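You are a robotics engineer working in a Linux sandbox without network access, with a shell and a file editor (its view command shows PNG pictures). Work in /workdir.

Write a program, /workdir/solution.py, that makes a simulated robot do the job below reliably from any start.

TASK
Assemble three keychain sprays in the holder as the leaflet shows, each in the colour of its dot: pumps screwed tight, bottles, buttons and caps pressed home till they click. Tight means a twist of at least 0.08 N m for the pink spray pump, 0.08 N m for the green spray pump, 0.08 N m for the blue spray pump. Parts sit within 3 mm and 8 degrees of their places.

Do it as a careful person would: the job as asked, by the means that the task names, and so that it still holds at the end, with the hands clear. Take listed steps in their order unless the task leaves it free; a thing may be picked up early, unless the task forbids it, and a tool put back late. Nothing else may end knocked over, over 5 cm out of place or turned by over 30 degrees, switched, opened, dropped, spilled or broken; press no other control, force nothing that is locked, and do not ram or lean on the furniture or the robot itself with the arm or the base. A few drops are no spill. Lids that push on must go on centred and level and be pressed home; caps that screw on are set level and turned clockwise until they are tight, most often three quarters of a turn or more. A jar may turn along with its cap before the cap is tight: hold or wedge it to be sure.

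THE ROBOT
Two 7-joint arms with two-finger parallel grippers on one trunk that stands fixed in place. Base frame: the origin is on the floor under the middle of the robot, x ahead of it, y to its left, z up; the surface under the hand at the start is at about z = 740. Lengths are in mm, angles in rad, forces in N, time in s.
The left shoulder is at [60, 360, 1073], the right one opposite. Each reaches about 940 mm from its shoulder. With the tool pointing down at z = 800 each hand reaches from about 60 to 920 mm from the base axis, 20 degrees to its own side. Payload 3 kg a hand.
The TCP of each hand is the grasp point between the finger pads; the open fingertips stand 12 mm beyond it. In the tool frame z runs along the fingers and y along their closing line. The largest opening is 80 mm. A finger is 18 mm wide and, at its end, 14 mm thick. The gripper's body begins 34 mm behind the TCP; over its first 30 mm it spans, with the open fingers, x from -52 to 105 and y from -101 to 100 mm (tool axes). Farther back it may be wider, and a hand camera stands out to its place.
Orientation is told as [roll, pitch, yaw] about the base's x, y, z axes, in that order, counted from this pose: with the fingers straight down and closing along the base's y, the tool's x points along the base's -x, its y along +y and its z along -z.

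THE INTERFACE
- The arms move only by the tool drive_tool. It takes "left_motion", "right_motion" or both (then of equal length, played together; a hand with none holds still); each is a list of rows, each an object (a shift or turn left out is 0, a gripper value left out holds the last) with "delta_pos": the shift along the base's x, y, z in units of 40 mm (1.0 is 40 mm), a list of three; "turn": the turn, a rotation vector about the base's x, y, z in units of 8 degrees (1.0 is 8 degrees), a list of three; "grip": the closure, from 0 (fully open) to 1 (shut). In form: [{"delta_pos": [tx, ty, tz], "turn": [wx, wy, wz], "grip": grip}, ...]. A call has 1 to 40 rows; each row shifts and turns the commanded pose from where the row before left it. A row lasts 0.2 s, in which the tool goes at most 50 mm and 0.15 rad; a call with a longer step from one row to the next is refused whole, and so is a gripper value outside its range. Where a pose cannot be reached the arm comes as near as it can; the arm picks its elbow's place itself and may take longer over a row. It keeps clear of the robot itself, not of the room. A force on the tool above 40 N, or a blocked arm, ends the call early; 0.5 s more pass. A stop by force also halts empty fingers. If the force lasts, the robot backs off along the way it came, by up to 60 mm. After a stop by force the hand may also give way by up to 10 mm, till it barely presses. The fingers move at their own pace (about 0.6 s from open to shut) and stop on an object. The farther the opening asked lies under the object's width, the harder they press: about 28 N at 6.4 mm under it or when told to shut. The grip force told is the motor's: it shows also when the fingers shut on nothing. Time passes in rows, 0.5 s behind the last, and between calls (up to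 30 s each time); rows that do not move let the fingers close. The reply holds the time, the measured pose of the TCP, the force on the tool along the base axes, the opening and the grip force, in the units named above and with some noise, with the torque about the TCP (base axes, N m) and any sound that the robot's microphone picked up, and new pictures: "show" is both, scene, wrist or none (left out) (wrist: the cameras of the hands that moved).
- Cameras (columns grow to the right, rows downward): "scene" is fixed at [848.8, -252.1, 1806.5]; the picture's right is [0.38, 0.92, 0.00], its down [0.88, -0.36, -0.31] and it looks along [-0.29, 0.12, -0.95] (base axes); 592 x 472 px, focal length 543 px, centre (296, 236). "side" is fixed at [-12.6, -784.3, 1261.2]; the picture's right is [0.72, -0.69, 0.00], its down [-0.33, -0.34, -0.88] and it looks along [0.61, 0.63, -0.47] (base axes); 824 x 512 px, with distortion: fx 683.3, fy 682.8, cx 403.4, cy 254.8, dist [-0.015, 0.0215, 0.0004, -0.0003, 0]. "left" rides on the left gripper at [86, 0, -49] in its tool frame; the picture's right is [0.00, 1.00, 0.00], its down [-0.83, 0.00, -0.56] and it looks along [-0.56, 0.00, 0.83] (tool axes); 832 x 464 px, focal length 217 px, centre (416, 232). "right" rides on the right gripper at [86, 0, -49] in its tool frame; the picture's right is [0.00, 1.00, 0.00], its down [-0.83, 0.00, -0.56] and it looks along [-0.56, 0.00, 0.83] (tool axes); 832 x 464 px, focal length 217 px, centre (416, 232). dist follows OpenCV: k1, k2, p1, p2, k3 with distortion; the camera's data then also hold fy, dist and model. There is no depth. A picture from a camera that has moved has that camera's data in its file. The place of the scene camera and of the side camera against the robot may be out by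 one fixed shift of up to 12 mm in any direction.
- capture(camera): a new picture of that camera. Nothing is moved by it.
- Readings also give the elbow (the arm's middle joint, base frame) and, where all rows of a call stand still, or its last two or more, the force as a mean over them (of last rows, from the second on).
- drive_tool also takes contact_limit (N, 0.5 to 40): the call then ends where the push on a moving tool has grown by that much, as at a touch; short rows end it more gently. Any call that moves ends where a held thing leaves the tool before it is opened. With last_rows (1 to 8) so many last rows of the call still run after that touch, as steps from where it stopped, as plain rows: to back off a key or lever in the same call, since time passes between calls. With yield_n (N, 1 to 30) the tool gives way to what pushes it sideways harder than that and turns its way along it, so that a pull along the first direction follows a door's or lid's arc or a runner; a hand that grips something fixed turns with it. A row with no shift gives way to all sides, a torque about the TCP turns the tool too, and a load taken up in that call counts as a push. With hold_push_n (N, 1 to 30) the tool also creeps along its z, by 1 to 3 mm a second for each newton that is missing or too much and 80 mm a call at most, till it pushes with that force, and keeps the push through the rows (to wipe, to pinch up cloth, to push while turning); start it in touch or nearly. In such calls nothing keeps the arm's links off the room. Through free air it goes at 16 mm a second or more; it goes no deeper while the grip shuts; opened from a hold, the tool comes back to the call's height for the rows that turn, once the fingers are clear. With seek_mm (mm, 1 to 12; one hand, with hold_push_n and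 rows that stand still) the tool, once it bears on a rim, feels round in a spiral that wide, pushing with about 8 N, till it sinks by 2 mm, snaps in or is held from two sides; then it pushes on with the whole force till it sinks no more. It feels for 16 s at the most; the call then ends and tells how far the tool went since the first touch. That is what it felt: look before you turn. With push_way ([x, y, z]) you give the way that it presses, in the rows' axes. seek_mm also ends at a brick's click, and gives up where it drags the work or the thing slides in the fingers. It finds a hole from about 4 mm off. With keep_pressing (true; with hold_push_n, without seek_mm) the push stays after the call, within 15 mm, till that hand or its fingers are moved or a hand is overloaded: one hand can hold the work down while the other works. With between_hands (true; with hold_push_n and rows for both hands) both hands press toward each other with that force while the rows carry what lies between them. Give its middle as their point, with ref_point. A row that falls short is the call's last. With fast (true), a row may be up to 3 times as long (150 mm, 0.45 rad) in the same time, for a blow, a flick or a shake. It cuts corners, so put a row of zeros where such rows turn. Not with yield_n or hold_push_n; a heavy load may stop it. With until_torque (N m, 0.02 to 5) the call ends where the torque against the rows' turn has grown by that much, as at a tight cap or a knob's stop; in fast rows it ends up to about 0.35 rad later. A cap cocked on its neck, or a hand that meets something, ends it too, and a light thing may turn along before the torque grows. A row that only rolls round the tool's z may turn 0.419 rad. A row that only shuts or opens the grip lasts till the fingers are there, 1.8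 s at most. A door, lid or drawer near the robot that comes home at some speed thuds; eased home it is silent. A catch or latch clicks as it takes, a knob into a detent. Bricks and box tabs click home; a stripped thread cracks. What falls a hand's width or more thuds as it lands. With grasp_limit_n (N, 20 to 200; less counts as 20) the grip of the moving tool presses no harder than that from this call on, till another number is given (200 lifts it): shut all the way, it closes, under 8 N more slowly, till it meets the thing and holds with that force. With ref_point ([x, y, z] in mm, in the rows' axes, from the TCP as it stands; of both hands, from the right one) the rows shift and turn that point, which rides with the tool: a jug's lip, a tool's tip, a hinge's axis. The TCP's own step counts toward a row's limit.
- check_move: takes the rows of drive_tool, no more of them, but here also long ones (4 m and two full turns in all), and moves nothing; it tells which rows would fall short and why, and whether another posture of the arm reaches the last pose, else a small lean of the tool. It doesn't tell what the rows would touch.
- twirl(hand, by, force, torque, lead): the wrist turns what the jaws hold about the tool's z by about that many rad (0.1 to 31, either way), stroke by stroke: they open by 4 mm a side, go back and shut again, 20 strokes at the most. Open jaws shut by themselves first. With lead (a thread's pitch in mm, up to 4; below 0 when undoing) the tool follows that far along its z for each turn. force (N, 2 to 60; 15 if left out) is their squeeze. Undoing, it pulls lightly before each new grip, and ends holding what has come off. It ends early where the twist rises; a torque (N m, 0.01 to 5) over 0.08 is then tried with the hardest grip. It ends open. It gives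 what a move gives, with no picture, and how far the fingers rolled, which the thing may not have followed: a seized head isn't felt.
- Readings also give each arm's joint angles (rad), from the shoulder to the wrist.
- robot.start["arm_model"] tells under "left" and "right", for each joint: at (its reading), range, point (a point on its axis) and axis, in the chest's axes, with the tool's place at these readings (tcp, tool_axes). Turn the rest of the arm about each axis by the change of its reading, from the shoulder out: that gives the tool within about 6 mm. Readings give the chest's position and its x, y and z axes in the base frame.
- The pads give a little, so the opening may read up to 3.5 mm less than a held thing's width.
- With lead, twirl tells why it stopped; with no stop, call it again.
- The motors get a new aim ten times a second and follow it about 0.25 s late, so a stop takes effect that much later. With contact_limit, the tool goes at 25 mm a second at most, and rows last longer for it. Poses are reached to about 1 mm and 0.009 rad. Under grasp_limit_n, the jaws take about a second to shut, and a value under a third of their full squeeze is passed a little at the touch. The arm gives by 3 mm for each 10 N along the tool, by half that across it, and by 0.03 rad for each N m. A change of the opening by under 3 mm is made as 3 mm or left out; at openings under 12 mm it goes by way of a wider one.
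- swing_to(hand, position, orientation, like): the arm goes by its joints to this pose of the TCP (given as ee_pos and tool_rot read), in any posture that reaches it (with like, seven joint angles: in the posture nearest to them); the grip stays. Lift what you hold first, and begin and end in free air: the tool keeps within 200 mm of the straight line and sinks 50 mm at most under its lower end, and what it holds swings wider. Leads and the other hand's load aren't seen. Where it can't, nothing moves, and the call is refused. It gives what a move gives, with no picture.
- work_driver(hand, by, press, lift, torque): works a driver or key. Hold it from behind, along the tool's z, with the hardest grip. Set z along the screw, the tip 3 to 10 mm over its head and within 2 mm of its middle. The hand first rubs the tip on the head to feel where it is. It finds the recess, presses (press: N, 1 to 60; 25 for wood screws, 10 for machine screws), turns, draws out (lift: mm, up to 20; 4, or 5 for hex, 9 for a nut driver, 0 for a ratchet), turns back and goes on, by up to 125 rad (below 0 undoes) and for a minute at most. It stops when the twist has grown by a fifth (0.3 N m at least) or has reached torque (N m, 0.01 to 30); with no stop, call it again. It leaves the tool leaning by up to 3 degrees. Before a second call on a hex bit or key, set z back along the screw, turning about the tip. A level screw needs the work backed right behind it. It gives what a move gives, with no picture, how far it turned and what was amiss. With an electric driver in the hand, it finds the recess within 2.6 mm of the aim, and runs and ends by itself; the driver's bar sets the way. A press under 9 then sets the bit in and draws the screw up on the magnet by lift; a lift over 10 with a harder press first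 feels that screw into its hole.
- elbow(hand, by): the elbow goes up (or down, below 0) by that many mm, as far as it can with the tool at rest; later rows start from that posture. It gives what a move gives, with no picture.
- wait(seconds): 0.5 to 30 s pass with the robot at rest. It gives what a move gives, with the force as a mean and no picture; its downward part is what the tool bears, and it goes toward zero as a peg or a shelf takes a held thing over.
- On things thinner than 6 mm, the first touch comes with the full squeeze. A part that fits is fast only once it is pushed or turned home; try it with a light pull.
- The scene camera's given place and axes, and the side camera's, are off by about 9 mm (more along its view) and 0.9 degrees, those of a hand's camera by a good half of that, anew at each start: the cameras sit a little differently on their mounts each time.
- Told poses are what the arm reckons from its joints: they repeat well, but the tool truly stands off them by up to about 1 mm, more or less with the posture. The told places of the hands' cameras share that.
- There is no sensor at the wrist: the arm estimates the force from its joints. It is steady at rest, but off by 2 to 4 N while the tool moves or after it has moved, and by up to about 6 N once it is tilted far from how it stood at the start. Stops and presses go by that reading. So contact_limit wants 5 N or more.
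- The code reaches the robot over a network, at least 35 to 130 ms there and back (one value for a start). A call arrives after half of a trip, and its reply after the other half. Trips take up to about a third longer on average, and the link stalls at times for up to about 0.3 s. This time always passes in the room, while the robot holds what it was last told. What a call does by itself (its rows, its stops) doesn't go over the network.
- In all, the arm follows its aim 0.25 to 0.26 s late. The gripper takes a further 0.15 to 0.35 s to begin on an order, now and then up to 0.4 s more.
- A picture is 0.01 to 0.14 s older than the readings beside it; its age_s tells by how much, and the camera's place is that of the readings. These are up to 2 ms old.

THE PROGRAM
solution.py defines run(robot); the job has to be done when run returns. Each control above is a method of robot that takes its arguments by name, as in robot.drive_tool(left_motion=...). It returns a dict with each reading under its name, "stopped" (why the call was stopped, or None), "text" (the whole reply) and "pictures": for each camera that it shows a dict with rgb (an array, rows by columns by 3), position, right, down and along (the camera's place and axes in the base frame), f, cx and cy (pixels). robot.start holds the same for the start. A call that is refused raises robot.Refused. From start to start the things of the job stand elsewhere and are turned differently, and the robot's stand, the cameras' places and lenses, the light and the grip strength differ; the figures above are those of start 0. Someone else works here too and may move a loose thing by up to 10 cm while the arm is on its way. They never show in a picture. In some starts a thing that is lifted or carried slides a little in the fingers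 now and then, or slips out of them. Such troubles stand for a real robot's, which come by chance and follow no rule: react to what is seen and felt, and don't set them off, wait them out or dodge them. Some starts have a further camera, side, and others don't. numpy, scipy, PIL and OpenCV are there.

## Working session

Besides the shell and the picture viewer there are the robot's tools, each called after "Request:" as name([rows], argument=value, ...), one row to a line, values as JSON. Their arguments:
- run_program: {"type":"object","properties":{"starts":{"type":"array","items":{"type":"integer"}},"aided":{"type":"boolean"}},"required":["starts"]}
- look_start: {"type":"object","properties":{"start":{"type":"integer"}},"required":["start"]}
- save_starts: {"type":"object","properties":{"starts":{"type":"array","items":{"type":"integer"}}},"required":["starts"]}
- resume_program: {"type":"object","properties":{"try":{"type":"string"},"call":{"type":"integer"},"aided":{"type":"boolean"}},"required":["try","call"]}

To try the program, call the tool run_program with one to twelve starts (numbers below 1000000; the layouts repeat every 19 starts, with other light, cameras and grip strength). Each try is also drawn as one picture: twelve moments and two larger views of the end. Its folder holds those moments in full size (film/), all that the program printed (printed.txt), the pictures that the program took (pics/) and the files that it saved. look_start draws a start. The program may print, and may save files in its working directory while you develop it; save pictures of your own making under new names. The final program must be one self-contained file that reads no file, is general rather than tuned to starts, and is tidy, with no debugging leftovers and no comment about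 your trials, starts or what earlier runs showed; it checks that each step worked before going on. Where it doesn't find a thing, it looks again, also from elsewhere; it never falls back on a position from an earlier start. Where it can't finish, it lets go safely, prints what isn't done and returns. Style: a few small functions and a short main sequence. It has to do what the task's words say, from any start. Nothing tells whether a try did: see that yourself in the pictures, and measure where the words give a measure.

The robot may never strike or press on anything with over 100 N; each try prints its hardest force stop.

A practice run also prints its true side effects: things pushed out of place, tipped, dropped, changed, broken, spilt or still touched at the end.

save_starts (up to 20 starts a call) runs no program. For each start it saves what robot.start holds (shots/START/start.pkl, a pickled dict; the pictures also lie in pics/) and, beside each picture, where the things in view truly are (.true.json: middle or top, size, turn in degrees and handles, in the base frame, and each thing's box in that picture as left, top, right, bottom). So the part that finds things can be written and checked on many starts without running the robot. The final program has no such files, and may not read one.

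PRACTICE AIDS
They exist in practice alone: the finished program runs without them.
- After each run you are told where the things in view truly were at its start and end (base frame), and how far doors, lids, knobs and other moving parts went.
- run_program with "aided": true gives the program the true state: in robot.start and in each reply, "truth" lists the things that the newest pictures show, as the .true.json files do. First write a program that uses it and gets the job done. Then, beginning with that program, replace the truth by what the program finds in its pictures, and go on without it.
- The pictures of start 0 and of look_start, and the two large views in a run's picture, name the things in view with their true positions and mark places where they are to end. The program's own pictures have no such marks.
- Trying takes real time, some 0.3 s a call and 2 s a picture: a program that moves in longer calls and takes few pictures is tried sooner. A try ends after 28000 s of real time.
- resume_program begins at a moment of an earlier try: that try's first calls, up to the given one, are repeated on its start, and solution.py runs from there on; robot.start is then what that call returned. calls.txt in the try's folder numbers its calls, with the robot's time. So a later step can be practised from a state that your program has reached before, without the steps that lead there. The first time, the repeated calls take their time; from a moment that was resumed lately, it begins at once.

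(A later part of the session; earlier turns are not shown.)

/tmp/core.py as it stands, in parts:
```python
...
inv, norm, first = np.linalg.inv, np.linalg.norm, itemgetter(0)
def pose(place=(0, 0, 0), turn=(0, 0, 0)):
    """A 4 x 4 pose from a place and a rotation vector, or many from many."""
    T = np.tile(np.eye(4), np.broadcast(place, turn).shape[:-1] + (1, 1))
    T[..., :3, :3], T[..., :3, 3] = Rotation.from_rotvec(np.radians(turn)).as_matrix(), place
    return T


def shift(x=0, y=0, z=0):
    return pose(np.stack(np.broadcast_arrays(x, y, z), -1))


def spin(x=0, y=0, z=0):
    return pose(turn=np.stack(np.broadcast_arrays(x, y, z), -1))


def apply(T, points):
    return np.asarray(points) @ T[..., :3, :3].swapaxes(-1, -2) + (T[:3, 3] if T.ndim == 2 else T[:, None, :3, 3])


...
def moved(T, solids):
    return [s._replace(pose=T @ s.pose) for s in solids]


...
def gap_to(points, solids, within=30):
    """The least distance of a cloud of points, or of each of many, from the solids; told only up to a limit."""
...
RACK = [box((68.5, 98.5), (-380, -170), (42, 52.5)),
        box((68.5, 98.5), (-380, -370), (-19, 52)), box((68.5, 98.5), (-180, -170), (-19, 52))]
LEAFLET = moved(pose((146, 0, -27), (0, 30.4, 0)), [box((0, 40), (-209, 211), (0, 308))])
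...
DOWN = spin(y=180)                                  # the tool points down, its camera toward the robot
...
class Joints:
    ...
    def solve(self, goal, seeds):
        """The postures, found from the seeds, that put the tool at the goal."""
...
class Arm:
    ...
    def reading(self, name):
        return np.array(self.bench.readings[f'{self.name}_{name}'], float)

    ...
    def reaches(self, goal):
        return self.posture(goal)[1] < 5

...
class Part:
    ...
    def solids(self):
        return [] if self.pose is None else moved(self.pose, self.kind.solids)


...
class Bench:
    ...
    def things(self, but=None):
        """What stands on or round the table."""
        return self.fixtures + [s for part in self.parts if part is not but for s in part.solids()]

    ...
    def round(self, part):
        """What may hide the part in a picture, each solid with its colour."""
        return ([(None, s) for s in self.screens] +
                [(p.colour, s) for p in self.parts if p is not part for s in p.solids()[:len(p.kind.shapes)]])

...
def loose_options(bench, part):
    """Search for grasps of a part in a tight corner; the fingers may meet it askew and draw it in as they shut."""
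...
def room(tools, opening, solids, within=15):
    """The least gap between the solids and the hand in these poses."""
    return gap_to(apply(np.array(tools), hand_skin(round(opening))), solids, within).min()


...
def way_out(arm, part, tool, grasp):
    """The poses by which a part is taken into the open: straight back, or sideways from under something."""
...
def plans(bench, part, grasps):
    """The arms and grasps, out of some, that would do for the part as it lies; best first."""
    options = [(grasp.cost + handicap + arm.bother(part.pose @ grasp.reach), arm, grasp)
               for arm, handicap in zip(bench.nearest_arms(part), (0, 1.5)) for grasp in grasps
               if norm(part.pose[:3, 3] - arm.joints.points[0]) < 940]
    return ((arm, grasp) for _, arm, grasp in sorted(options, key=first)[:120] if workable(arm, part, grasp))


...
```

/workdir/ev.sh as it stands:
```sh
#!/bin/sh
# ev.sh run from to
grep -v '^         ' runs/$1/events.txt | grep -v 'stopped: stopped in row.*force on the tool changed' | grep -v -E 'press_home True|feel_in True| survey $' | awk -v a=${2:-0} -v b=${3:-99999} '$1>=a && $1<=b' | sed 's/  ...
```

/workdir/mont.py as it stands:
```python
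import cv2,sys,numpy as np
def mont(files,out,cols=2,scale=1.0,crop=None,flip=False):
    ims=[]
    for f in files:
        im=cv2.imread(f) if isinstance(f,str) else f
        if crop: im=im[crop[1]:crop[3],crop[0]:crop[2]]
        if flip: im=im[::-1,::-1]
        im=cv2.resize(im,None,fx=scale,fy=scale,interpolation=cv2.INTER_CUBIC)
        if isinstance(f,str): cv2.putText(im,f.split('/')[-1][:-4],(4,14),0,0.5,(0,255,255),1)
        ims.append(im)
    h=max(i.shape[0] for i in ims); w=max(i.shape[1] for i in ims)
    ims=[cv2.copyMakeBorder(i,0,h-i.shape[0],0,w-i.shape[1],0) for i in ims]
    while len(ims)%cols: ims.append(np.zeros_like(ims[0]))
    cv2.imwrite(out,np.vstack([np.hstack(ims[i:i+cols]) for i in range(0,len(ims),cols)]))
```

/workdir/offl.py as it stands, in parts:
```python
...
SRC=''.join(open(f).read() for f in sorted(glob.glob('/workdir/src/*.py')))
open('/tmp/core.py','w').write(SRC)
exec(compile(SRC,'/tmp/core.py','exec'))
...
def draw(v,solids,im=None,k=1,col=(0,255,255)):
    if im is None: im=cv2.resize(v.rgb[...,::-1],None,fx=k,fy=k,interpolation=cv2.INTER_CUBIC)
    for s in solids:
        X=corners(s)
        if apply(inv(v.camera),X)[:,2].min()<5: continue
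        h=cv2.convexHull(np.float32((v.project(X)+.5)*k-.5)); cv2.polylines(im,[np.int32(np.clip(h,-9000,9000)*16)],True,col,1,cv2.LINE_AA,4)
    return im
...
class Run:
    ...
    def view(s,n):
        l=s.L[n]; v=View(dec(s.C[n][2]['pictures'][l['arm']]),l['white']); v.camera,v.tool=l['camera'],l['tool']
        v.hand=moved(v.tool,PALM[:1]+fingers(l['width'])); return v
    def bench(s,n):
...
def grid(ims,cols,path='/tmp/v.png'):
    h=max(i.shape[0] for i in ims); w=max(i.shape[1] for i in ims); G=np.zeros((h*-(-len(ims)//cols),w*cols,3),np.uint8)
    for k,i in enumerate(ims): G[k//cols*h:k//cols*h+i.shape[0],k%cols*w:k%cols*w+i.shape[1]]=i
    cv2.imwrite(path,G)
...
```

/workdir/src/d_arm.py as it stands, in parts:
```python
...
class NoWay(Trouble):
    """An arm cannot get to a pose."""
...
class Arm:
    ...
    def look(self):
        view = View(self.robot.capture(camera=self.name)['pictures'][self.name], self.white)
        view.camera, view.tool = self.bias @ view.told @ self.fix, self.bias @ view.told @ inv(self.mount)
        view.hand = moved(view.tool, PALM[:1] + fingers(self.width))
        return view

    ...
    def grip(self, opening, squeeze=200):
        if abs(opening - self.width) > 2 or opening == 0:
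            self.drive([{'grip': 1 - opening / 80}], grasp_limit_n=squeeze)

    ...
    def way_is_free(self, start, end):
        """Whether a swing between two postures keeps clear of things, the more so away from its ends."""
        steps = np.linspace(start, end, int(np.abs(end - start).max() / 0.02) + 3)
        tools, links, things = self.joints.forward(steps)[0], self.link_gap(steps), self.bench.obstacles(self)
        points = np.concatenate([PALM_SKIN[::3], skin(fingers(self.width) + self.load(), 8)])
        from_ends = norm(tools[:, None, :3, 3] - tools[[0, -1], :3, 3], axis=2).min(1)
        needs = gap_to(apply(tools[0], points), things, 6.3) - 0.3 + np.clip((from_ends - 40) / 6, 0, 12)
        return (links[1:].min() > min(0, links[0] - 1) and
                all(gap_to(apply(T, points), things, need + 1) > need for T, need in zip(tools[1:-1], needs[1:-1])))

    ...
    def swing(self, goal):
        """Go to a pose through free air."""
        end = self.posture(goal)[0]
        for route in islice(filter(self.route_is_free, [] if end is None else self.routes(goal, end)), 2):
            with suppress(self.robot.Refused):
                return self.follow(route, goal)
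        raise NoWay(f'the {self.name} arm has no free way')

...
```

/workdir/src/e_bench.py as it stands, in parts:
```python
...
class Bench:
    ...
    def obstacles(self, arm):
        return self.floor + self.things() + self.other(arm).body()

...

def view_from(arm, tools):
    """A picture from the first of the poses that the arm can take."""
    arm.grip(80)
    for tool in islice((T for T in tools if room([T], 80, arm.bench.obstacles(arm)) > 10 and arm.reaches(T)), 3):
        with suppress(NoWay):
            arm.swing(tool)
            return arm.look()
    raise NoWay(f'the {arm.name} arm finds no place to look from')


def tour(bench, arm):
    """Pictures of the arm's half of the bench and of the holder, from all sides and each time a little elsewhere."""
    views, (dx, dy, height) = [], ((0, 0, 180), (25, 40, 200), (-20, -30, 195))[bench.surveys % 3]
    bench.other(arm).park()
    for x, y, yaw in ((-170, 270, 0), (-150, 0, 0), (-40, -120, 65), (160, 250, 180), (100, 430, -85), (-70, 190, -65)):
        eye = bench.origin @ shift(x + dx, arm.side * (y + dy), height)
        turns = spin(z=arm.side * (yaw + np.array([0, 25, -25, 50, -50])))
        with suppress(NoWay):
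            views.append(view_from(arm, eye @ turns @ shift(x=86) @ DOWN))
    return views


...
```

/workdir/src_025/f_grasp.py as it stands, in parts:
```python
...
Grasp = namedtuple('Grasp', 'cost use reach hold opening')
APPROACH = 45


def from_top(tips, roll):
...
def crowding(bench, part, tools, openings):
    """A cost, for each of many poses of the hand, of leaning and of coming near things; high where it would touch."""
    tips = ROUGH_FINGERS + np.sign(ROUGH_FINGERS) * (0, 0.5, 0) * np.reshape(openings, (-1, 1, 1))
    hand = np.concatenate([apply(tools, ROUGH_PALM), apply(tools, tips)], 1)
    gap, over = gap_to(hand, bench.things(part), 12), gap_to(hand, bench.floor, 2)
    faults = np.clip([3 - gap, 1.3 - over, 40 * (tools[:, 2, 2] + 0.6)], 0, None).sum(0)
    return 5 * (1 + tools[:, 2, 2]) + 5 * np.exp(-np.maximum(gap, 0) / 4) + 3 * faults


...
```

```bash
cd /workdir; export OMP_NUM_THREADS=1 OPENBLAS_NUM_THREADS=1; cat > t62.py <<'E'
from offl import *
R=Run('026_start143')
for n in (213,834,866,898,930,960):
    nx=min(k for k in R.L if k>n); b=R.bench(nx); p=b.P['blue button']
    if n in (213,960): b=R.bench(n); p=b.P['blue button']
    print(n,p.pose[:3,3],p.pose[:3,2],apply(inv(b.origin),p.pose[:3,3]))
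    t=time.time(); G=sorted(loose_options(b,p),key=first); print(len(G),[round(g.cost,1) for g in G[:8]],time.time()-t)
    a=b.arms[1]
    for g in G[:6]:
        tool=p.pose@g.reach; way=tool@shift(z=-np.linspace(0,45,6)); S=b.things(p)
        print('  ',tool[:3,3],tool[:3,2],tool[:3,0],round(g.opening),'own %.1f floor %.1f way %.1f end %.1f'%(room([g.reach],g.opening,p.kind.solids,1),room(way[:1],g.opening,b.floor,1),room(way,g.opening,S,2),room(way[-1:],g.opening,S,7)),a.reaches(way[0]),a.reaches(way[-1]),way_out(a,p,tool,g) is not None)
ims=[]
for n in (213,834,957,960): ims.append(draw(R.view(n),moved(R.bench(n).origin,RACK+LEAFLET)+R.bench(n).P['blue button'].solids())[:, 100:740])
grid(ims,2)
E
python t62.py
```

```text
213 [ 793.66 -335.83  753.77] [0.03 0.02 1.  ] [ 102.32 -342.81  -12.97]
21 [np.float64(5.1), np.float64(5.4), np.float64(6.1), np.float64(6.2), np.float64(6.4), np.float64(6.5), np.float64(7.4), np.float64(7.7)] 2.4792048931121826
   [ 797.03 -353.27  764.93] [-0.75 -0.15 -0.65] [-0.64 -0.1   0.76] 58 own 1.0 floor 1.0 way 2.0 end 7.0 False False False
   [ 800.75 -352.43  765.52] [-0.37 -0.06 -0.93] [-0.93 -0.03  0.37] 57 own 1.0 floor 1.0 way 2.0 end 7.0 False False True
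   [ 802.48 -357.66  764.13] [-0.34 -0.01 -0.94] [-0.94 -0.02  0.34] 66 own 1.0 floor 1.0 way 2.0 end 7.0 False False True
   [ 795.07 -361.66  761.9 ] [-0.66  0.1  -0.74] [-0.74  0.03  0.67] 73 own 1.0 floor 1.0 way 2.0 end 7.0 False False False
   [ 795.18 -361.29  761.79] [-0.7   0.11 -0.71] [-0.71  0.03  0.71] 72 own 1.0 floor 1.0 way 2.0 end 7.0 False False False
   [ 794.8  -363.35  760.89] [-0.53  0.07 -0.85] [-0.85 -0.04  0.53] 77 own 1.0 floor 1.0 way 2.0 end 7.0 False False False
834 [ 794.17 -336.26  754.24] [-0. -0. -1.] [ 102.83 -343.24  -12.5 ]
59 [np.float64(4.6), np.float64(4.9), np.float64(4.9), np.float64(5.1), np.float64(5.4), np.float64(5.7), np.float64(6.0), np.float64(6.1)] 1.910710334777832
   [ 798.78 -352.53  765.08] [-0.61 -0.11 -0.78] [-0.78 -0.1   0.62] 56 own 1.0 floor 1.0 way 2.0 end 7.0 False False False
   [ 793.17 -356.62  764.55] [-0.71  0.12 -0.7 ] [-0.69  0.1   0.72] 62 own 1.0 floor 1.0 way 2.0 end 7.0 False False False
   [ 797.19 -362.13  764.84] [-0.59  0.01 -0.81] [-0.81  0.04  0.59] 74 own 1.0 floor 1.0 way 2.0 end 7.0 False False False
   [ 801.53 -354.45  764.19] [-0.39 -0.   -0.92] [-0.92  0.01  0.39] 58 own 1.0 floor 1.0 way 2.0 end 7.0 False False True
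   [ 797.67 -353.12  764.37] [-0.69 -0.1  -0.72] [-0.71 -0.09  0.69] 57 own 1.0 floor 1.0 way 2.0 end 7.0 False False False
   [ 795.29 -362.24  763.02] [-0.62  0.03 -0.79] [-0.79 -0.03  0.62] 74 own 1.0 floor 1.0 way 2.0 end 7.0 False False False
866 [ 794.39 -336.05  754.24] [-0. -0. -1.] [ 103.05 -343.03  -12.5 ]
44 [np.float64(4.6), np.float64(5.1), np.float64(5.7), np.float64(6.8), np.float64(7.1), np.float64(7.2), np.float64(7.4), np.float64(7.5)] 1.895021677017212
   [ 799.   -352.32  765.08] [-0.61 -0.11 -0.78] [-0.78 -0.1   0.62] 56 own 1.0 floor 1.0 way 2.0 end 7.0 False False False
   [ 793.02 -357.71  765.54] [-0.67  0.12 -0.74] [-0.73  0.12  0.68] 65 own 1.0 floor 1.0 way 2.0 end 7.0 False False False
   [ 795.51 -362.03  763.02] [-0.62  0.03 -0.79] [-0.79 -0.03  0.62] 74 own 1.0 floor 1.0 way 2.0 end 7.0 False False False
   [ 795.67 -354.78  763.14] [-0.75 -0.01 -0.66] [-0.66 -0.01  0.75] 59 own 1.0 floor 0.7 way 2.0 end 7.0 False False False
   [ 801.02 -320.47  764.1 ] [-0.5  -0.07 -0.87] [-0.86 -0.13  0.5 ] 51 own 1.0 floor 1.0 way 2.0 end 7.0 False False False
   [ 796.08 -358.35  763.74] [-0.42 -0.01 -0.91] [-0.91  0.    0.42] 67 own 1.0 floor 1.0 way 2.0 end 7.0 False False True
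898 [ 794.83 -336.13  754.24] [-0.  0. -1.] [ 103.49 -343.12  -12.5 ]
49 [np.float64(4.4), np.float64(4.6), np.float64(5.3), np.float64(5.4), np.float64(5.5), np.float64(5.6), np.float64(6.2), np.float64(6.4)] 1.7226049900054932
   [ 800.2  -355.49  764.55] [-0.43 -0.01 -0.9 ] [-0.9  -0.02  0.43] 61 own 1.0 floor 1.0 way 2.0 end 7.0 False False True
   [ 799.44 -352.41  765.08] [-0.61 -0.11 -0.78] [-0.78 -0.1   0.62] 56 own 1.0 floor 1.0 way 2.0 end 7.0 False False False
   [ 803.29 -334.91  764.25] [-0.33 -0.02 -0.94] [-0.94 -0.08  0.33] 23 own 1.0 floor 1.0 way 1.9 end 7.0 False False True
   [ 798.33 -353.    764.37] [-0.69 -0.1  -0.72] [-0.71 -0.09  0.69] 57 own 1.0 floor 1.0 way 2.0 end 7.0 False False False
   [ 798.6  -353.34  764.78] [-0.68 -0.08 -0.73] [-0.73 -0.06  0.68] 57 own 1.0 floor 1.0 way 2.0 end 7.0 False False False
   [ 795.57 -361.43  764.14] [-0.58 -0.01 -0.81] [-0.81 -0.02  0.58] 73 own 1.0 floor 1.0 way 2.0 end 7.0 False False False
930 [ 794.46 -336.26  754.24] [-0.  0. -1.] [ 103.12 -343.24  -12.5 ]
49 [np.float64(4.1), np.float64(4.6), np.float64(4.7), np.float64(4.8), np.float64(5.1), np.float64(5.5), np.float64(5.6), np.float64(5.6)] 1.7067604064941406
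   [ 796.08 -355.1   764.28] [-0.57 -0.03 -0.82] [-0.82 -0.04  0.57] 60 own 1.0 floor 1.0 way 2.0 end 7.0 False False False
   [ 799.07 -352.53  765.08] [-0.61 -0.11 -0.78] [-0.78 -0.1   0.62] 56 own 1.0 floor 1.0 way 2.0 end 7.0 False False False
   [ 799.55 -357.35  764.21] [-0.42 -0.03 -0.91] [-0.9  -0.06  0.42] 65 own 1.0 floor 1.0 way 2.0 end 7.0 False False True
   [ 798.74 -361.9   765.02] [-0.52 -0.03 -0.85] [-0.85 -0.03  0.52] 74 own 1.0 floor 1.0 way 2.0 end 7.0 False False False
   [ 792.57 -362.39  763.03] [-0.65  0.11 -0.75] [-0.75  0.08  0.66] 74 own 1.0 floor 1.0 way 2.0 end 7.0 False False False
   [ 798.67 -358.93  764.54] [-0.78 -0.14 -0.6 ] [-0.59 -0.11  0.8 ] 68 own 1.0 floor 1.0 way 2.0 end 6.8 False False False
960 [ 794.46 -336.26  754.24] [-0.  0. -1.] [ 103.12 -343.24  -12.5 ]
49 [np.float64(4.1), np.float64(4.6), np.float64(4.7), np.float64(4.8), np.float64(5.1), np.float64(5.5), np.float64(5.6), np.float64(5.6)] 1.6815943717956543
   [ 796.08 -355.1   764.28] [-0.57 -0.03 -0.82] [-0.82 -0.04  0.57] 60 own 1.0 floor 1.0 way 2.0 end 7.0 False False False
   [ 799.07 -352.53  765.08] [-0.61 -0.11 -0.78] [-0.78 -0.1   0.62] 56 own 1.0 floor 1.0 way 2.0 end 7.0 False False False
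   [ 799.55 -357.35  764.21] [-0.42 -0.03 -0.91] [-0.9  -0.06  0.42] 65 own 1.0 floor 1.0 way 2.0 end 7.0 False False True
   [ 798.74 -361.9   765.02] [-0.52 -0.03 -0.85] [-0.85 -0.03  0.52] 74 own 1.0 floor 1.0 way 2.0 end 7.0 False False False
   [ 792.57 -362.39  763.03] [-0.65  0.11 -0.75] [-0.75  0.08  0.66] 74 own 1.0 floor 1.0 way 2.0 end 7.0 False False False
   [ 798.67 -358.93  764.54] [-0.78 -0.14 -0.6 ] [-0.59 -0.11  0.8 ] 68 own 1.0 floor 1.0 way 2.0 end 6.8 False False False
```

View /tmp/v.png

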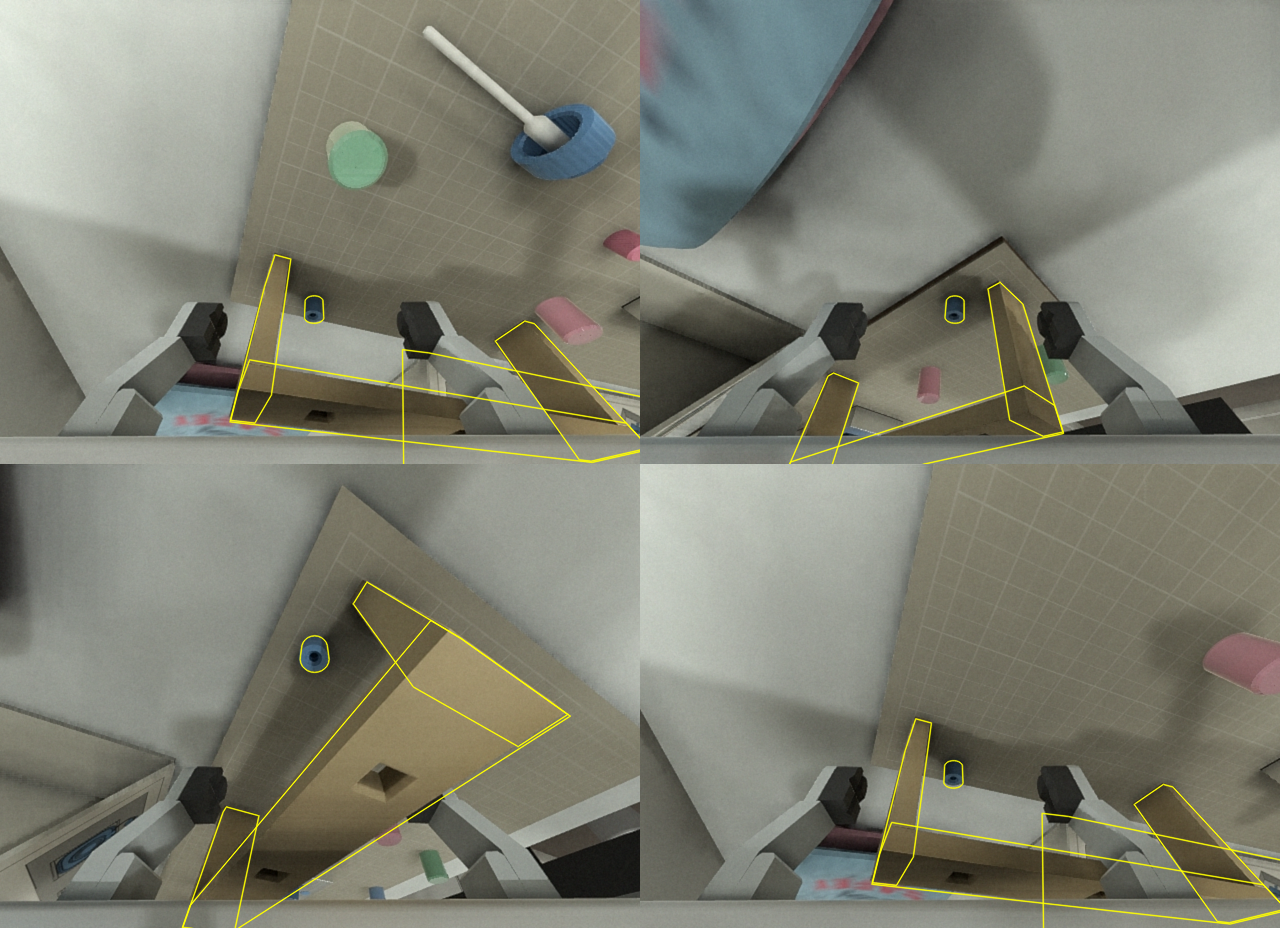

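```bash
cd /workdir; export OMP_NUM_THREADS=1 OPENBLAS_NUM_THREADS=1; cat > t63.py <<'E'
from offl import *
R=Run('026_start143'); b=R.bench(834); a=b.arms[1]; rg=np.random.default_rng(0)
P=a.joints.points; print(apply(inv(a.joints.tool),P), P[0],P[1])
D=[]
for i in range(700):
    T=pose((rg.uniform(700,900),rg.uniform(-550,100),rg.uniform(760,810)))@spin(z=rg.uniform(0,360))@spin(y=rg.uniform(0,50))@spin(z=rg.uniform(0,360))@DOWN
    if room([T],20,b.fixtures)<0: continue
    D.append((a.reaches(T),len(a.joints.solve(T,np.array([a.reading('joint angles')]+[(0,0.3,0,2,0,.9,r) for r in (-2.6,-.8,1)])))>0,*[norm(apply(T,(0,0,-L))-P[1]) for L in (150,200,250)]))
D=np.array(D)
for k in (2,3,4):
    print(k)
    for lo in range(680,900,15):
        m=(D[:,k]>=lo)&(D[:,k]<lo+15)
        if m.any(): print('  ',lo,m.sum(),D[m,0].mean().round(2),D[m,1].mean().round(2))
E
python t63.py
```

```text
[[ 563.56  -67.1   -27.58]
 [ 563.56  -67.1   -27.58]
 [ 537.48  -64.79 -342.49]
 [ 455.77  -54.95 -335.62]
 [  87.39  -10.52 -207.07]
 [  87.39  -10.52 -207.07]
 [   0.04    0.01 -100.  ]] [  60. -360. 1073.] [  60. -360. 1073.]
2
   680 8 1.0 1.0
   695 10 1.0 1.0
   710 9 1.0 1.0
   725 8 0.88 0.75
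   740 10 1.0 1.0
   755 16 1.0 0.94
   770 12 0.92 0.92
   785 15 0.8 0.87
   800 17 0.59 0.59
   815 15 0.33 0.33
   830 16 0.0 0.0
   845 11 0.0 0.0
   860 6 0.0 0.0
   875 4 0.0 0.0
   890 4 0.0 0.0
3
   680 6 1.0 1.0
   695 8 1.0 1.0
   710 9 1.0 1.0
   725 13 0.92 0.77
   740 16 1.0 1.0
   755 8 1.0 1.0
   770 12 0.92 1.0
   785 14 0.86 0.86
   800 14 0.57 0.57
   815 11 0.0 0.0
   830 17 0.0 0.0
   845 9 0.0 0.0
   860 5 0.0 0.0
   875 4 0.0 0.0
   890 3 0.0 0.0
4
   680 4 1.0 1.0
   695 12 1.0 1.0
   710 12 1.0 0.92
   725 14 0.93 0.86
   740 9 1.0 1.0
   755 9 0.89 1.0
   770 13 1.0 1.0
   785 13 0.85 0.85
   800 10 0.5 0.5
   815 10 0.0 0.0
   830 11 0.0 0.0
   845 12 0.0 0.0
   860 6 0.0 0.0
   875 5 0.0 0.0
   890 2 0.0 0.0
```

```bash
cd /workdir; export OMP_NUM_THREADS=1 OPENBLAS_NUM_THREADS=1; python - <<'E'
p='src/f_grasp.py'; s=open(p).read()
s=s.replace('''    """A cost, for each of many poses of the hand, of leaning and of coming near things; high where it would touch."""
''','''    """A cost, for many poses of the hand, of leaning and of coming near things; high if it touches or is too far."""
''')
s=s.replace('''    faults = np.clip([3 - gap, 1.3 - over, 40 * (tools[:, 2, 2] + 0.6)], 0, None).sum(0)
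''','''    stretch = norm(apply(tools, [WRIST]) - [arm.joints.points[0] for arm in bench.arms], axis=2).min(1) - ARM_LENGTH
    faults = np.clip([3 - gap, 1.3 - over, 40 * (tools[:, 2, 2] + 0.6), stretch / 8], 0, None).sum(0)
''')
s=s.replace("APPROACH = 45\n","APPROACH = 45\nWRIST, ARM_LENGTH = (0, 0, -207), 795       # in the tool's frame, and how far from the shoulder it can get\n")
open(p,'w').write(s)
p='src/e_bench.py'; s=open(p).read()
old=s[s.index('def view_from('):s.index('def tour(')]
new='''def view_from(arm, tools):
    """A picture from the first of the poses that the arm can take and in which its fingers can open and shut freely."""
    def free(tool):
        return all(room([tool], opening, arm.bench.obstacles(arm)) > 10 for opening in (80, 40, 0))

    for tool in islice(filter(arm.reaches, filter(free, tools)), 3):
        with suppress(NoWay):
            arm.swing(tool)
            arm.grip(80)
            return arm.look()
    raise NoWay(f'the {arm.name} arm finds no place to look from')


'''
s=s.replace(old,new); open(p,'w').write(s)
p='src/d_arm.py'; s=open(p).read()
s=s.replace("needs = gap_to(apply(tools[0], points), things, 6.3) - 0.3 + np.clip((from_ends - 40) / 6, 0, 12)",
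"needs = max(gap_to(apply(tools[0], points), things, 6.3) - 0.3, 0.5) + np.clip((from_ends - 40) / 6, 0, 12)")
open(p,'w').write(s)
E
sed -i 's/^ims=\[\]/sys.exit()/' t62.py; python t62.py; ./mk.sh t_full.py; python lint.py
```

```text
213 [ 793.66 -335.83  753.77] [0.03 0.02 1.  ] [ 102.32 -342.81  -12.97]
18 [np.float64(11.7), np.float64(12.4), np.float64(12.6), np.float64(12.7), np.float64(12.8), np.float64(12.8), np.float64(12.8), np.float64(12.9)] 2.3811230659484863
   [ 793.99 -335.77  761.22] [-0.  0. -1.] [-0.75 -0.66  0.  ] 22 own 1.0 floor 1.0 way -5.0 end -5.0 True True True
   [ 794.54 -335.08  761.37] [ 0.01  0.   -1.  ] [-0.73 -0.69 -0.01] 22 own 1.0 floor 1.0 way -5.2 end -5.2 True True True
   [ 796.98 -339.07  761.18] [ 0.01  0.01 -1.  ] [-0.72 -0.69 -0.01] 31 own 1.0 floor 1.0 way -5.2 end -5.2 True True True
   [ 802.32 -341.09  760.7 ] [-0.01  0.   -1.  ] [-0.58 -0.82  0.  ] 42 own 1.0 floor 1.0 way -5.2 end -5.2 True True True
   [ 802.33 -340.34  760.55] [-0.02  0.   -1.  ] [-0.4  -0.91  0.  ] 41 own 1.0 floor 1.0 way -5.2 end -5.2 True True True
   [ 801.94 -339.59  760.83] [-0.01  0.   -1.  ] [-0.49 -0.87  0.  ] 40 own 1.0 floor 1.0 way -5.1 end -5.1 True True True
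834 [ 794.17 -336.26  754.24] [-0. -0. -1.] [ 102.83 -343.24  -12.5 ]
32 [np.float64(10.7), np.float64(11.0), np.float64(11.1), np.float64(11.2), np.float64(11.3), np.float64(11.3), np.float64(11.3), np.float64(11.4)] 1.7627408504486084
   [ 796.7  -333.96  761.  ] [-0. -0. -1.] [-0.76 -0.65  0.  ] 22 own 1.0 floor 1.0 way -5.2 end -5.2 True True True
   [ 795.38 -336.07  761.14] [-0. -0. -1.] [-0.77 -0.64  0.  ] 23 own 1.0 floor 1.0 way -5.1 end -5.1 True True True
   [ 794.37 -334.53  761.02] [-0. -0. -1.] [-0.82 -0.57  0.  ] 25 own 1.0 floor 1.0 way -5.2 end -5.2 True True True
   [ 793.18 -332.09  761.1 ] [-0. -0. -1.] [-0.66 -0.75  0.  ] 29 own 1.0 floor 1.0 way -5.1 end -5.1 True True True
   [ 802.79 -353.01  765.11] [-0.26  0.03 -0.96] [-0.96 -0.03  0.26] 56 own 1.0 floor 1.0 way 2.0 end 7.0 True False True
   [ 794.78 -337.18  761.01] [-0. -0. -1.] [-0.57 -0.82  0.  ] 24 own 1.0 floor 1.0 way -5.2 end -5.2 True True True
866 [ 794.39 -336.05  754.24] [-0. -0. -1.] [ 103.05 -343.03  -12.5 ]
35 [np.float64(10.8), np.float64(10.9), np.float64(11.0), np.float64(11.0), np.float64(11.3), np.float64(11.5), np.float64(11.6), np.float64(11.6)] 1.3293864727020264
   [ 796.13 -334.04  761.01] [ 0.  0. -1.] [-0.61 -0.79 -0.  ] 22 own 1.0 floor 1.0 way -5.2 end -5.2 True True True
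   [ 794.25 -337.08  761.14] [ 0.  0. -1.] [-0.69 -0.73 -0.  ] 23 own 1.0 floor 1.0 way -5.1 end -5.1 True True True
   [ 793.94 -337.58  761.14] [ 0.  0. -1.] [-0.78 -0.63 -0.  ] 24 own 1.0 floor 1.0 way -5.1 end -5.1 True True True
   [ 790.46 -332.05  760.97] [-0. -0. -1.] [-0.77 -0.63  0.  ] 33 own 1.0 floor 1.0 way -5.2 end -5.2 True True True
   [ 794.36 -333.16  761.17] [-0. -0. -1.] [-0.52 -0.85  0.  ] 25 own 1.0 floor 1.0 way -5.1 end -5.1 True True True
   [ 792.34 -330.66  761.13] [-0. -0. -1.] [-0.69 -0.72  0.  ] 32 own 1.0 floor 1.0 way -5.1 end -5.1 True True True
898 [ 794.83 -336.13  754.24] [-0.  0. -1.] [ 103.49 -343.12  -12.5 ]
37 [np.float64(10.1), np.float64(10.7), np.float64(10.7), np.float64(10.7), np.float64(11.3), np.float64(11.3), np.float64(11.4), np.float64(11.4)] 1.1977055072784424
   [ 802.09 -330.04  763.48] [-0.24  0.01 -0.97] [-0.97 -0.03  0.24] 34 own 1.0 floor 1.0 way 1.4 end 7.0 True True True
   [ 797.36 -333.84  761.  ] [-0. -0. -1.] [-0.76 -0.65  0.  ] 22 own 1.0 floor 1.0 way -5.2 end -5.2 True True True
   [ 802.41 -339.84  764.74] [-0.21  0.04 -0.98] [-0.98 -0.03  0.21] 29 own 1.0 floor 1.0 way 1.2 end 7.0 True True True
   [ 795.69 -335.88  761.02] [ 0.  0. -1.] [-0.5  -0.87 -0.  ] 23 own 1.0 floor 1.0 way -5.2 end -5.2 True True True
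   [ 795.06 -335.85  761.14] [-0. -0. -1.] [-0.62 -0.78  0.01] 22 own 1.0 floor 1.0 way -5.2 end -5.2 True True True
   [ 795.14 -339.04  761.08] [-0. -0. -1.] [-0.78 -0.63  0.  ] 27 own 1.0 floor 1.0 way -5.2 end -5.2 True True True
930 [ 794.46 -336.26  754.24] [-0.  0. -1.] [ 103.12 -343.24  -12.5 ]
40 [np.float64(9.6), np.float64(10.9), np.float64(11.2), np.float64(11.3), np.float64(11.3), np.float64(11.3), np.float64(11.3), np.float64(11.4)] 1.3356947898864746
   [ 802.83 -351.45  765.13] [-0.25  0.02 -0.97] [-0.97 -0.02  0.25] 52 own 1.0 floor 1.0 way 2.0 end 7.0 True False True
   [ 794.32 -337.29  761.14] [ 0.  0. -1.] [-0.69 -0.73 -0.  ] 23 own 1.0 floor 1.0 way -5.1 end -5.1 True True True
   [ 793.47 -332.1   761.1 ] [-0. -0. -1.] [-0.66 -0.75  0.  ] 29 own 1.0 floor 1.0 way -5.1 end -5.1 True True True
   [ 796.67 -337.74  761.14] [ 0.  0. -1.] [-0.69 -0.72 -0.  ] 27 own 1.0 floor 1.0 way -5.1 end -5.1 True True True
   [ 795.01 -337.21  761.01] [-0. -0. -1.] [-0.61 -0.79  0.  ] 24 own 1.0 floor 1.0 way -5.2 end -5.2 True True True
   [ 794.77 -339.16  761.08] [-0. -0. -1.] [-0.78 -0.63  0.  ] 27 own 1.0 floor 1.0 way -5.2 end -5.2 True True True
960 [ 794.46 -336.26  754.24] [-0.  0. -1.] [ 103.12 -343.24  -12.5 ]
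40 [np.float64(9.6), np.float64(10.9), np.float64(11.2), np.float64(11.3), np.float64(11.3), np.float64(11.3), np.float64(11.3), np.float64(11.4)] 1.2807250022888184
   [ 802.83 -351.45  765.13] [-0.25  0.02 -0.97] [-0.97 -0.02  0.25] 52 own 1.0 floor 1.0 way 2.0 end 7.0 True False True
   [ 794.32 -337.29  761.14] [ 0.  0. -1.] [-0.69 -0.73 -0.  ] 23 own 1.0 floor 1.0 way -5.1 end -5.1 True True True
   [ 793.47 -332.1   761.1 ] [-0. -0. -1.] [-0.66 -0.75  0.  ] 29 own 1.0 floor 1.0 way -5.1 end -5.1 True True True
   [ 796.67 -337.74  761.14] [ 0.  0. -1.] [-0.69 -0.72 -0.  ] 27 own 1.0 floor 1.0 way -5.1 end -5.1 True True True
   [ 795.01 -337.21  761.01] [-0. -0. -1.] [-0.61 -0.79  0.  ] 24 own 1.0 floor 1.0 way -5.2 end -5.2 True True True
   [ 794.77 -339.16  761.08] [-0. -0. -1.] [-0.78 -0.63  0.  ] 27 own 1.0 floor 1.0 way -5.2 end -5.2 True True True
long calibrate 25
long loose_options 33
long measure_hold 25
unused run 1765
1774 lines; 0 over 120
```

```bash
cd /workdir; export OMP_NUM_THREADS=1 OPENBLAS_NUM_THREADS=1; cat > t64.py <<'E'
import sys,glob
import offl
from offl import *
var=sys.argv[1]
src=open('/tmp/core.py').read() if 0 else offl.SRC
if var=='old': src=src.replace("stretch / 8]","0 * stretch]")
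if var=='steep': src=src.replace("[3 - gap, 1.3 - over,","[3 - gap, 2 - 2 * gap, 1.3 - over,")
if var=='steep2': src=src.replace("[3 - gap, 1.3 - over,","[3 - gap, 2 - 2 * gap, 1.3 - over,").replace("stretch / 8]","stretch / 15]").replace("-207), 795","-207), 790")
exec(src,offl.__dict__); globals().update({k:v for k,v in offl.__dict__.items() if k not in('src','var')})
R=Run('026_start143'); b=R.bench(834); p=b.P['blue button']
for q in b.parts:
    if not q.fitted and q is not p: q.pose=None
out=[]
for y in (-355,-343,-300,-230,-195):
    row=''
    for x in (60,68,76,84,92,100,104,108,114,128,140):
        p.pose=b.origin@shift(x,y,-12.5 if x<120 else -20.5)
        row+=' %d'%any(plans(b,p,loose_options(b,p)))
    print(var,y,row,flush=True)
E
(python t64.py old > /tmp/a.txt & python t64.py steep > /tmp/b.txt; wait; python t64.py steep2 > /tmp/c.txt & python t64.py new > /tmp/d.txt; wait); cat /tmp/[a-d].txt
```

```text
old -355  1 1 1 1 0 0 0 1 1 1 1
old -343  1 1 1 0 0 0 1 1 1 1 1
old -300  1 1 1 1 0 0 0 0 1 1 1
old -230  1 1 1 1 0 0 0 1 1 1 1
old -195  1 1 0 0 0 0 0 1 1 1 1
steep -355  1 1 1 0 0 0 1 1 1 1 1
steep -343  1 1 1 1 0 0 1 1 1 1 1
steep -300  1 1 1 1 0 0 0 1 1 1 1
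steep -230  1 1 1 1 0 0 0 1 1 1 1
steep -195  1 0 0 0 0 0 0 1 1 1 1
steep2 -355  1 1 1 0 0 0 1 1 1 1 1
steep2 -343  1 1 1 1 0 0 1 1 1 1 1
steep2 -300  1 1 1 1 0 0 0 1 1 1 1
steep2 -230  1 1 1 1 0 0 0 1 1 1 1
steep2 -195  1 0 0 0 0 0 0 1 1 1 1
new -355  1 1 1 0 0 0 1 1 1 1 1
new -343  1 1 1 0 0 0 0 1 1 1 1
new -300  1 1 1 1 0 0 0 1 1 1 1
new -230  1 1 1 0 0 0 0 1 1 1 1
new -195  1 0 0 0 0 0 0 1 1 1 1
```

```bash
cd /workdir; export OMP_NUM_THREADS=1 OPENBLAS_NUM_THREADS=1; python - <<'E'
p='src/f_grasp.py'; s=open(p).read()
s=s.replace("[3 - gap, 1.3 - over,","[3 - gap, 2 - 2 * gap, 1.3 - over,")
open(p,'w').write(s)
E
for s in 142 144 145 146 147 151 152 156 167 168 169; do echo == $s $(grep -c "heard: snap" runs/026_start$s/events.txt); grep -B3 "TROUBLE\|thud\|pop\|passed its\|crack\|feel_in False" runs/026_start$s/events.txt | grep -v "changed by as" | cut -c1-160 | uniq; done
```

```text
== 142 9
== 144 9
== 145 9
  87    141 lower blue button over -0.0 F [-0.1 -2.1 0.5] 
  91    145 set_down right 
  99    157 TROUBLE the pink bumper is not where it was
--
 362    568 lower blue bottle over 11.6 F [0.5 0.4 -0.1] 
 365    571 lower blue bottle over 16.7 F [0.4 -1.2 0.1] 
 365    571 feel_in False [0.2 2.2 16.7] 
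--
 527    866 bearing pink collar -1.0 err [-0.4 -0.5 -0.1] tilt 0/0 yaw -180/-178.0 
 528    867 fit_part DONE pink pump err [0.1 -0.4 0.9] tilt 0/0 
 537    880 inspect green pump left err [2.9 -2.1 -0.1] tilt 90/90 
 547    897 TROUBLE the fingers missed the green pump
== 146 9
== 147 9
 607   1064 fit_part DONE blue pump err [-0.1 -0.2 1.0] tilt 0/0 
 614   1075 inspect pink button right err [-0.7 -0.3 0.5] tilt 0/0 yaw -0/108.0 
 614   1075 orient pink button True views 2 err [-0.7 -0.3 0.5] tilt 0/0 yaw 15/108.0 
 620   1083       stopped: stopped in row 3 (right hand): the force on the tool passed its limit 
== 151 9
 145    242 inspect green bumper left err [-0.3 0.9 -0.1] tilt 0/0 
 145    242 orient green bumper True views 2 err [-0.3 0.9 -0.1] tilt 0/0 
 158    263 TROUBLE the green bumper could not be brought out
--
 737   1288 inspect blue button right  
 737   1288 orient blue button True views 2  
 745   1302 take blue button right fit cost 2.7 w 12.2 
 749   1309 TROUBLE the blue button does not show in the hand
== 152 9
== 156 9
 175    300 lower pink bumper over 0.4 F [-0.8 -1.0 -0.8] 
 175    300 feel_in True [0.6 0.0 0.4] 
 178    302 fit_part DONE pink bumper err [0.3 -0.8 0.4] tilt 0/0 
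 189    318 TROUBLE the green bumper is not where it was
--
 341    562 measure_hold green bottle left slide 20.0 d(tool) [1.4 0.7 -5.3] [-0.0 -11.5 -0.1] err [-0.6 -2.3 0.1] tilt 57/57 
 348    571 measure_hold green bottle left slide 1.8 d(tool) [-0.3 0.2 1.1] [-0.0 -1.4 -0.0] err [-0.8 -0.7 -0.1] tilt 52/52 
 356    585 hand_over green bottle to right w 32.5 
 360    591 TROUBLE the left arm has no free way
 365    596 TROUBLE the left arm has no free way
 372    605 TROUBLE the left arm has no free way
 372    605 TROUBLE the left arm finds no place to look from
== 167 9
== 168 9
  75    137 set_down left 
  84    156 inspect green button right err [-0.3 -0.4 -0.5] tilt 90/92 yaw 180/-88.0 
  92    171 TROUBLE the right hand met something
--
 317    532 measure_hold green bottle left slide 60.1 d(tool) [6.6 0.3 -7.6] [-0.1 -40.8 -0.2] err [-1.0 0.7 1.2] tilt 86/90 
 324    542 measure_hold green bottle left slide 4.9 d(tool) [0.1 -0.9 -0.4] [-0.0 -3.3 -0.1] err [-0.9 -0.7 -0.1] tilt 69/69 
 332    556 hand_over green bottle to right w 32.7 
 341    566 TROUBLE the left arm has no free way
 344    568 TROUBLE the left arm has no free way
 344    568 TROUBLE the left arm finds no place to look from
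--
 488    779 fit_part DONE blue collar err [-0.4 -0.8 1.0] tilt 0/2 yaw 180/179.0 
 497    794 inspect pink pump right err [-0.9 -0.6 -0.0] tilt 90/90 
 505    807 take pink pump right pass cost 3.9 w 1.5 
 505    807 TROUBLE there is no room to pass the pink pump on
== 169 9
```

```bash
cd /workdir; export OMP_NUM_THREADS=1 OPENBLAS_NUM_THREADS=1; ./ev.sh 026_start145 335 385 | grep -v "changed by" | uniq | cut -c1-170;  python cl.py 026_start145 541 548; echo; python cl.py 026_start151 149 160; ./ev.sh 026_start151 737 830 | grep -v "changed by" | uniq | cut -c1-170; python cl.py 026_start151 742 752; echo; python cl.py 026_start168 87 93; ./ev.sh 026_start168 92 150 | grep -v "changed by" | uniq | cut -c1-170; ./ev.sh 026_start168 505 580 | grep -v "changed by" | uniq | cut -c1-170; python cl.py 026_start147 616 624
```

```text
 341 529 measure_hold blue bottle right slide 3.1 d(tool) [-2.5 0.3 -1.0] [-0.0 -0.4 -0.0] err [-0.5 -0.6 -0.4] tilt 1/1 
 343 532 lower blue bottle over 14.8 F [-0.5 -1.3 0.5] 
 349 555 lower blue bottle over 12.1 F [-0.9 -2.5 0.7] 
 352 558 lower blue bottle over 13.8 F [0.2 -1.7 0.5] 
 355 561 lower blue bottle over 13.5 F [0.9 -2.4 0.7] 
 358 564 lower blue bottle over 18.5 F [-1.3 -0.9 1.6] 
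 362 568 lower blue bottle over 11.6 F [0.5 0.4 -0.1] 
 365 571 lower blue bottle over 16.7 F [0.4 -1.2 0.1] 
 365 571 feel_in False [0.2 2.2 16.7] 
 372 580 measure_hold blue bottle right slide 5.7 d(tool) [-0.9 0.3 -3.8] [0.0 -2.7 -0.0] err [0.4 -2.2 -5.7] tilt 2/1 
 375 584 lower blue bottle over 13.2 F [-1.4 -1.8 0.6] 
 377 586 stopped: stopped in row 3 (right hand): it sank and bears again, or is held fro
 379 597 heard: snap
 379 599 press True F [-11.4 -3.7 24.8] z 810.0 
 381 601 clings blue bottle False 
 383 602 fit_part DONE blue bottle err [-2.3 0.0 -0.1] tilt 0/0 
541 swing l to [540 23 808] [8 -6 -22] -> [539.9 22.8 807.4] [8 -6 -22] F[-1 0 1] w16.6
542 swing l to [534 9 809] [-10 -15 58] -> [534.9 9.1 809.1] [-10 -15 58] F[-2 0 2] w16.6
543 capture left
544 drive l 1r [3.6 0 -11.3] -> [537.9 9.1 797.8] [-10 -15 59] F[-2 -1 2] w16.6
545 drive l 11r [9.9 4.1 -31.4] contact=7 -> [547.5 13 767.7] [-10 -15 59] F[-3 -1 7] w17.0
546 drive l 1r grip 0 grasp_l=200 -> [547.6 13.5 766.3] [-10 -15 59] F[-2 -1 5] w0.0
547 drive l 1r grip 17 grasp_l=200 -> [547.6 13.7 766.2] [-10 -15 59] F[-1 -0 2] w17.0
548 drive l 5r [-16.8 -7.3 57.1] -> [530.8 6.1 823 ] [-10 -15 59] F[-1 1 1] w17.0

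149 drive l 1r [0.4 0.2 -12.1] -> [543 60.1 805.8] [0 0 -22] F[-0 0 -0] w54.0
150 drive l 11r [-0 -0.7 -33 ] contact=7 -> [543.9 59.2 772.8] [-0 -0 -22] F[3 -1 -0] w54.0
151 drive l 1r grip 0 grasp_l=200 -> [543.9 59.3 772.9] [-0 -0 -22] F[3 -0 0] w38.9
152 drive l 1r [-0.9 0.1 13.9] -> [542.5 59.9 786.9] [0 -0 -21] F[1 -1 -2] w38.9
153 drive l 11r [25.2 24.3 -0.1] contact=7 -> [567.3 83.5 786.6] [-0 0 -22] F[0 -3 -1] w38.9
154 drive l 16r [0.4 0.7 50.2] contact=7 -> [567.6 83.3 799.9] [-0 0 -22] F[1 2 -2] w38.9 STOP
155 drive l 5r [0.1 0.9 -13.1] contact=7 -> [567.6 84.5 787 ] [-0 0 -22] F[-3 -1 -0] w38.9
156 drive l 11r [-24.6 -25.1 -0.2] contact=7 -> [543.3 59.2 787 ] [0 0 -22] F[0 1 -2] w38.9
157 drive l 5r [0.6 0.1 -14.1] contact=7 -> [544.7 58.9 773.1] [-0 -0 -22] F[2 -1 0] w38.9
158 drive l 1r grip 51 grasp_l=200 -> [544.7 59 773.1] [-1 -0 -22] F[3 -1 0] w50.8
159 drive l 6r [-0.1 0.6 60 ] -> [544.1 59.1 832.7] [-1 -0 -22] F[2 -1 -4] w50.8
160 swing l to [517 245 975] [1 -0 -11] -> [516.7 245 974.9] [0 -0 -11] F[2 -0 -1] w50.8
 737 1288 inspect blue button right 
 737 1288 orient blue button True views 2 
 745 1302 take blue button right fit cost 2.7 w 12.2 
 749 1309 TROUBLE the blue button does not show in the hand
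 754 1317 lower blue button over -0.2 F [0.9 0.2 0.0] 
 756 1319 set_down right 
 795 1380 inspect blue button right 
 795 1380 orient blue button True views 2 
 805 1397 take blue button right fit cost 1.0 w 12.0 
 807 1399 measure_hold blue button right slide 1.5 d(tool) [0.0 -0.0 0.0] [0.0 0.0 0.0] 
 810 1402 heard: snap
 810 1404 lower blue button over -0.0 F [0.5 0.0 -0.1] 
 810 1404 press True F [0.5 0.0 -0.1] z 867.4 
 816 1408 bearing blue button -0.9 
 817 1409 fit_part DONE blue button 
 825 1420 inspect pink cap right err [1.7 0.4 -0.1] tilt 0/0 
 825 1420 orient pink cap True views 2 err [1.7 0.4 -0.1] tilt 0/0 
742 drive r 11r [0.9 -0.5 -32.7] contact=7 -> [617.5 -456.3 754.6] [0 -0 86] F[-0 -1 0] w26.7
743 drive r 1r grip 0 grasp_l=200 -> [617.5 -456.3 754.3] [0 -0 86] F[-0 -0 0] w12.2
744 drive r 2r [-0.6 0.4 14.3] -> [617.2 -455.3 768.6] [0 -0 86] F[0 -1 -1] w12.2
745 drive r 16r [-0.3 -0.6 50 ] contact=7 -> [617 -455.1 818.3] [0 -0 86] F[1 0 -3] w12.2
746 swing r to [641 -365 831] [-0 3 23] -> [641 -364.5 831.2] [0 2 23] F[0 -1 -1] w12.2
747 swing r to [653 -255 862] [-2 1 -39] -> [653.2 -255.2 861.5] [-2 1 -39] F[1 -0 -1] w12.2
748 swing r to [641 -123 911] [0 -0 -100] -> [641.4 -122.7 910.9] [0 -0 -100] F[2 -1 -1] w12.2
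749 capture right
750 swing r to [633 -227 841] [-3 -1 -71] -> [632.8 -226.9 841.4] [-3 -1 -72] F[2 1 -1] w12.2
751 swing r to [617 -283 818] [0 -0 -40] -> [617.4 -283.1 818.1] [0 0 -40] F[0 -1 -0] w12.2
752 drive r 2r [-0.6 0.2 -35.5] -> [616.5 -283.3 782.7] [0 0 -40] F[1 -0 1] w12.2

87 swing r to [719 -89 867] [-4 -1 68] -> [719.6 -88.7 867.3] [-4 -1 68] F[0 1 -2] w49.0
88 swing r to [720 -95 877] [-0 -7 1] -> [719.8 -94.7 877 ] [-0 -7 1] F[0 2 0] w49.0
89 swing r to [719 -95 801] [-0 -7 1] -> [720.1 -94.6 801.8] [-0 -7 1] F[0 2 1] w49.0
90 capture right
91 drive r 1r [-0.5 0.4 -12.4] -> [719.4 -94.4 789.2] [-0 -6 -5] F[1 1 1] w49.0
92 drive r 11r [4 -0.4 -32.6] contact=7 -> [721.6 -94.3 772 ] [-1 -6 -4] F[3 2 2] w49.0 STOP
93 drive r 6r [-6.5 1.5 59.6] -> [714.5 -92.3 831.8] [-1 -7 -5] F[-0 0 -2] w49.0
 92 171 TROUBLE the right hand met something
 132 238 inspect green button right err [-0.2 -0.0 -0.5] tilt 90/92 yaw 179/-88.0 
 143 260 take green button right move cost 8.2 w 11.8 
 150 271 lower green button over -0.3 F [0.1 0.5 -0.9] 
 505 807 take pink pump right pass cost 3.9 w 1.5 
 505 807 TROUBLE there is no room to pass the pink pump on
 510 817 lower pink pump over 0.1 F [-1.2 0.5 3.1] 
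 512 819 set_down right 
 550 881 inspect pink pump right err [-1.2 0.4 -0.0] tilt 90/90 
 558 895 take pink pump right pass cost 2.2 w 1.1 
 565 905 measure_hold pink pump right slide 1.6 d(tool) [-1.4 0.1 -0.8] [0.0 0.0 0.0] err [-0.1 -1.9 -1.8] tilt 45/45 
 573 918 hand_over pink pump to left w 23.2 
616 swing r to [492 -150 807] [-0 0 -165] -> [492.4 -149.5 807.4] [0 -0 -164] F[-0 -0 -0] w26.9
617 capture right
618 drive r 1r [0.1 -0.8 -12.3] -> [492.9 -150.8 795 ] [0 -0 -165] F[-1 1 -0] w26.9
619 drive r 11r [-0.4 0.5 -32.9] contact=7 -> [492.8 -150.4 761.4] [0 -0 -164] F[-0 1 -0] w26.9
620 drive r 5r [0 0 -8] contact=6 -> [493 -150.5 760.4] [0 -0 -165] F[-1 0 -1] w26.9 STOP
621 drive r 1r [0 0 1] -> [493 -150.8 761.5] [0 -0 -165] F[-1 0 -2] w26.9
622 drive r 1r grip 0 grasp_l=200 -> [493 -150.8 761.6] [0 -0 -165] F[-1 0 -2] w12.2
623 drive r 2r [-0.5 0.5 14.5] -> [492.4 -150.1 776.1] [0 -0 -164] F[-1 0 -3] w12.2
624 drive r 16r [0.1 -0.2 50 ] contact=7 -> [492.3 -150.4 825.2] [-0 0 -165] F[-1 1 -1] w12.2
```

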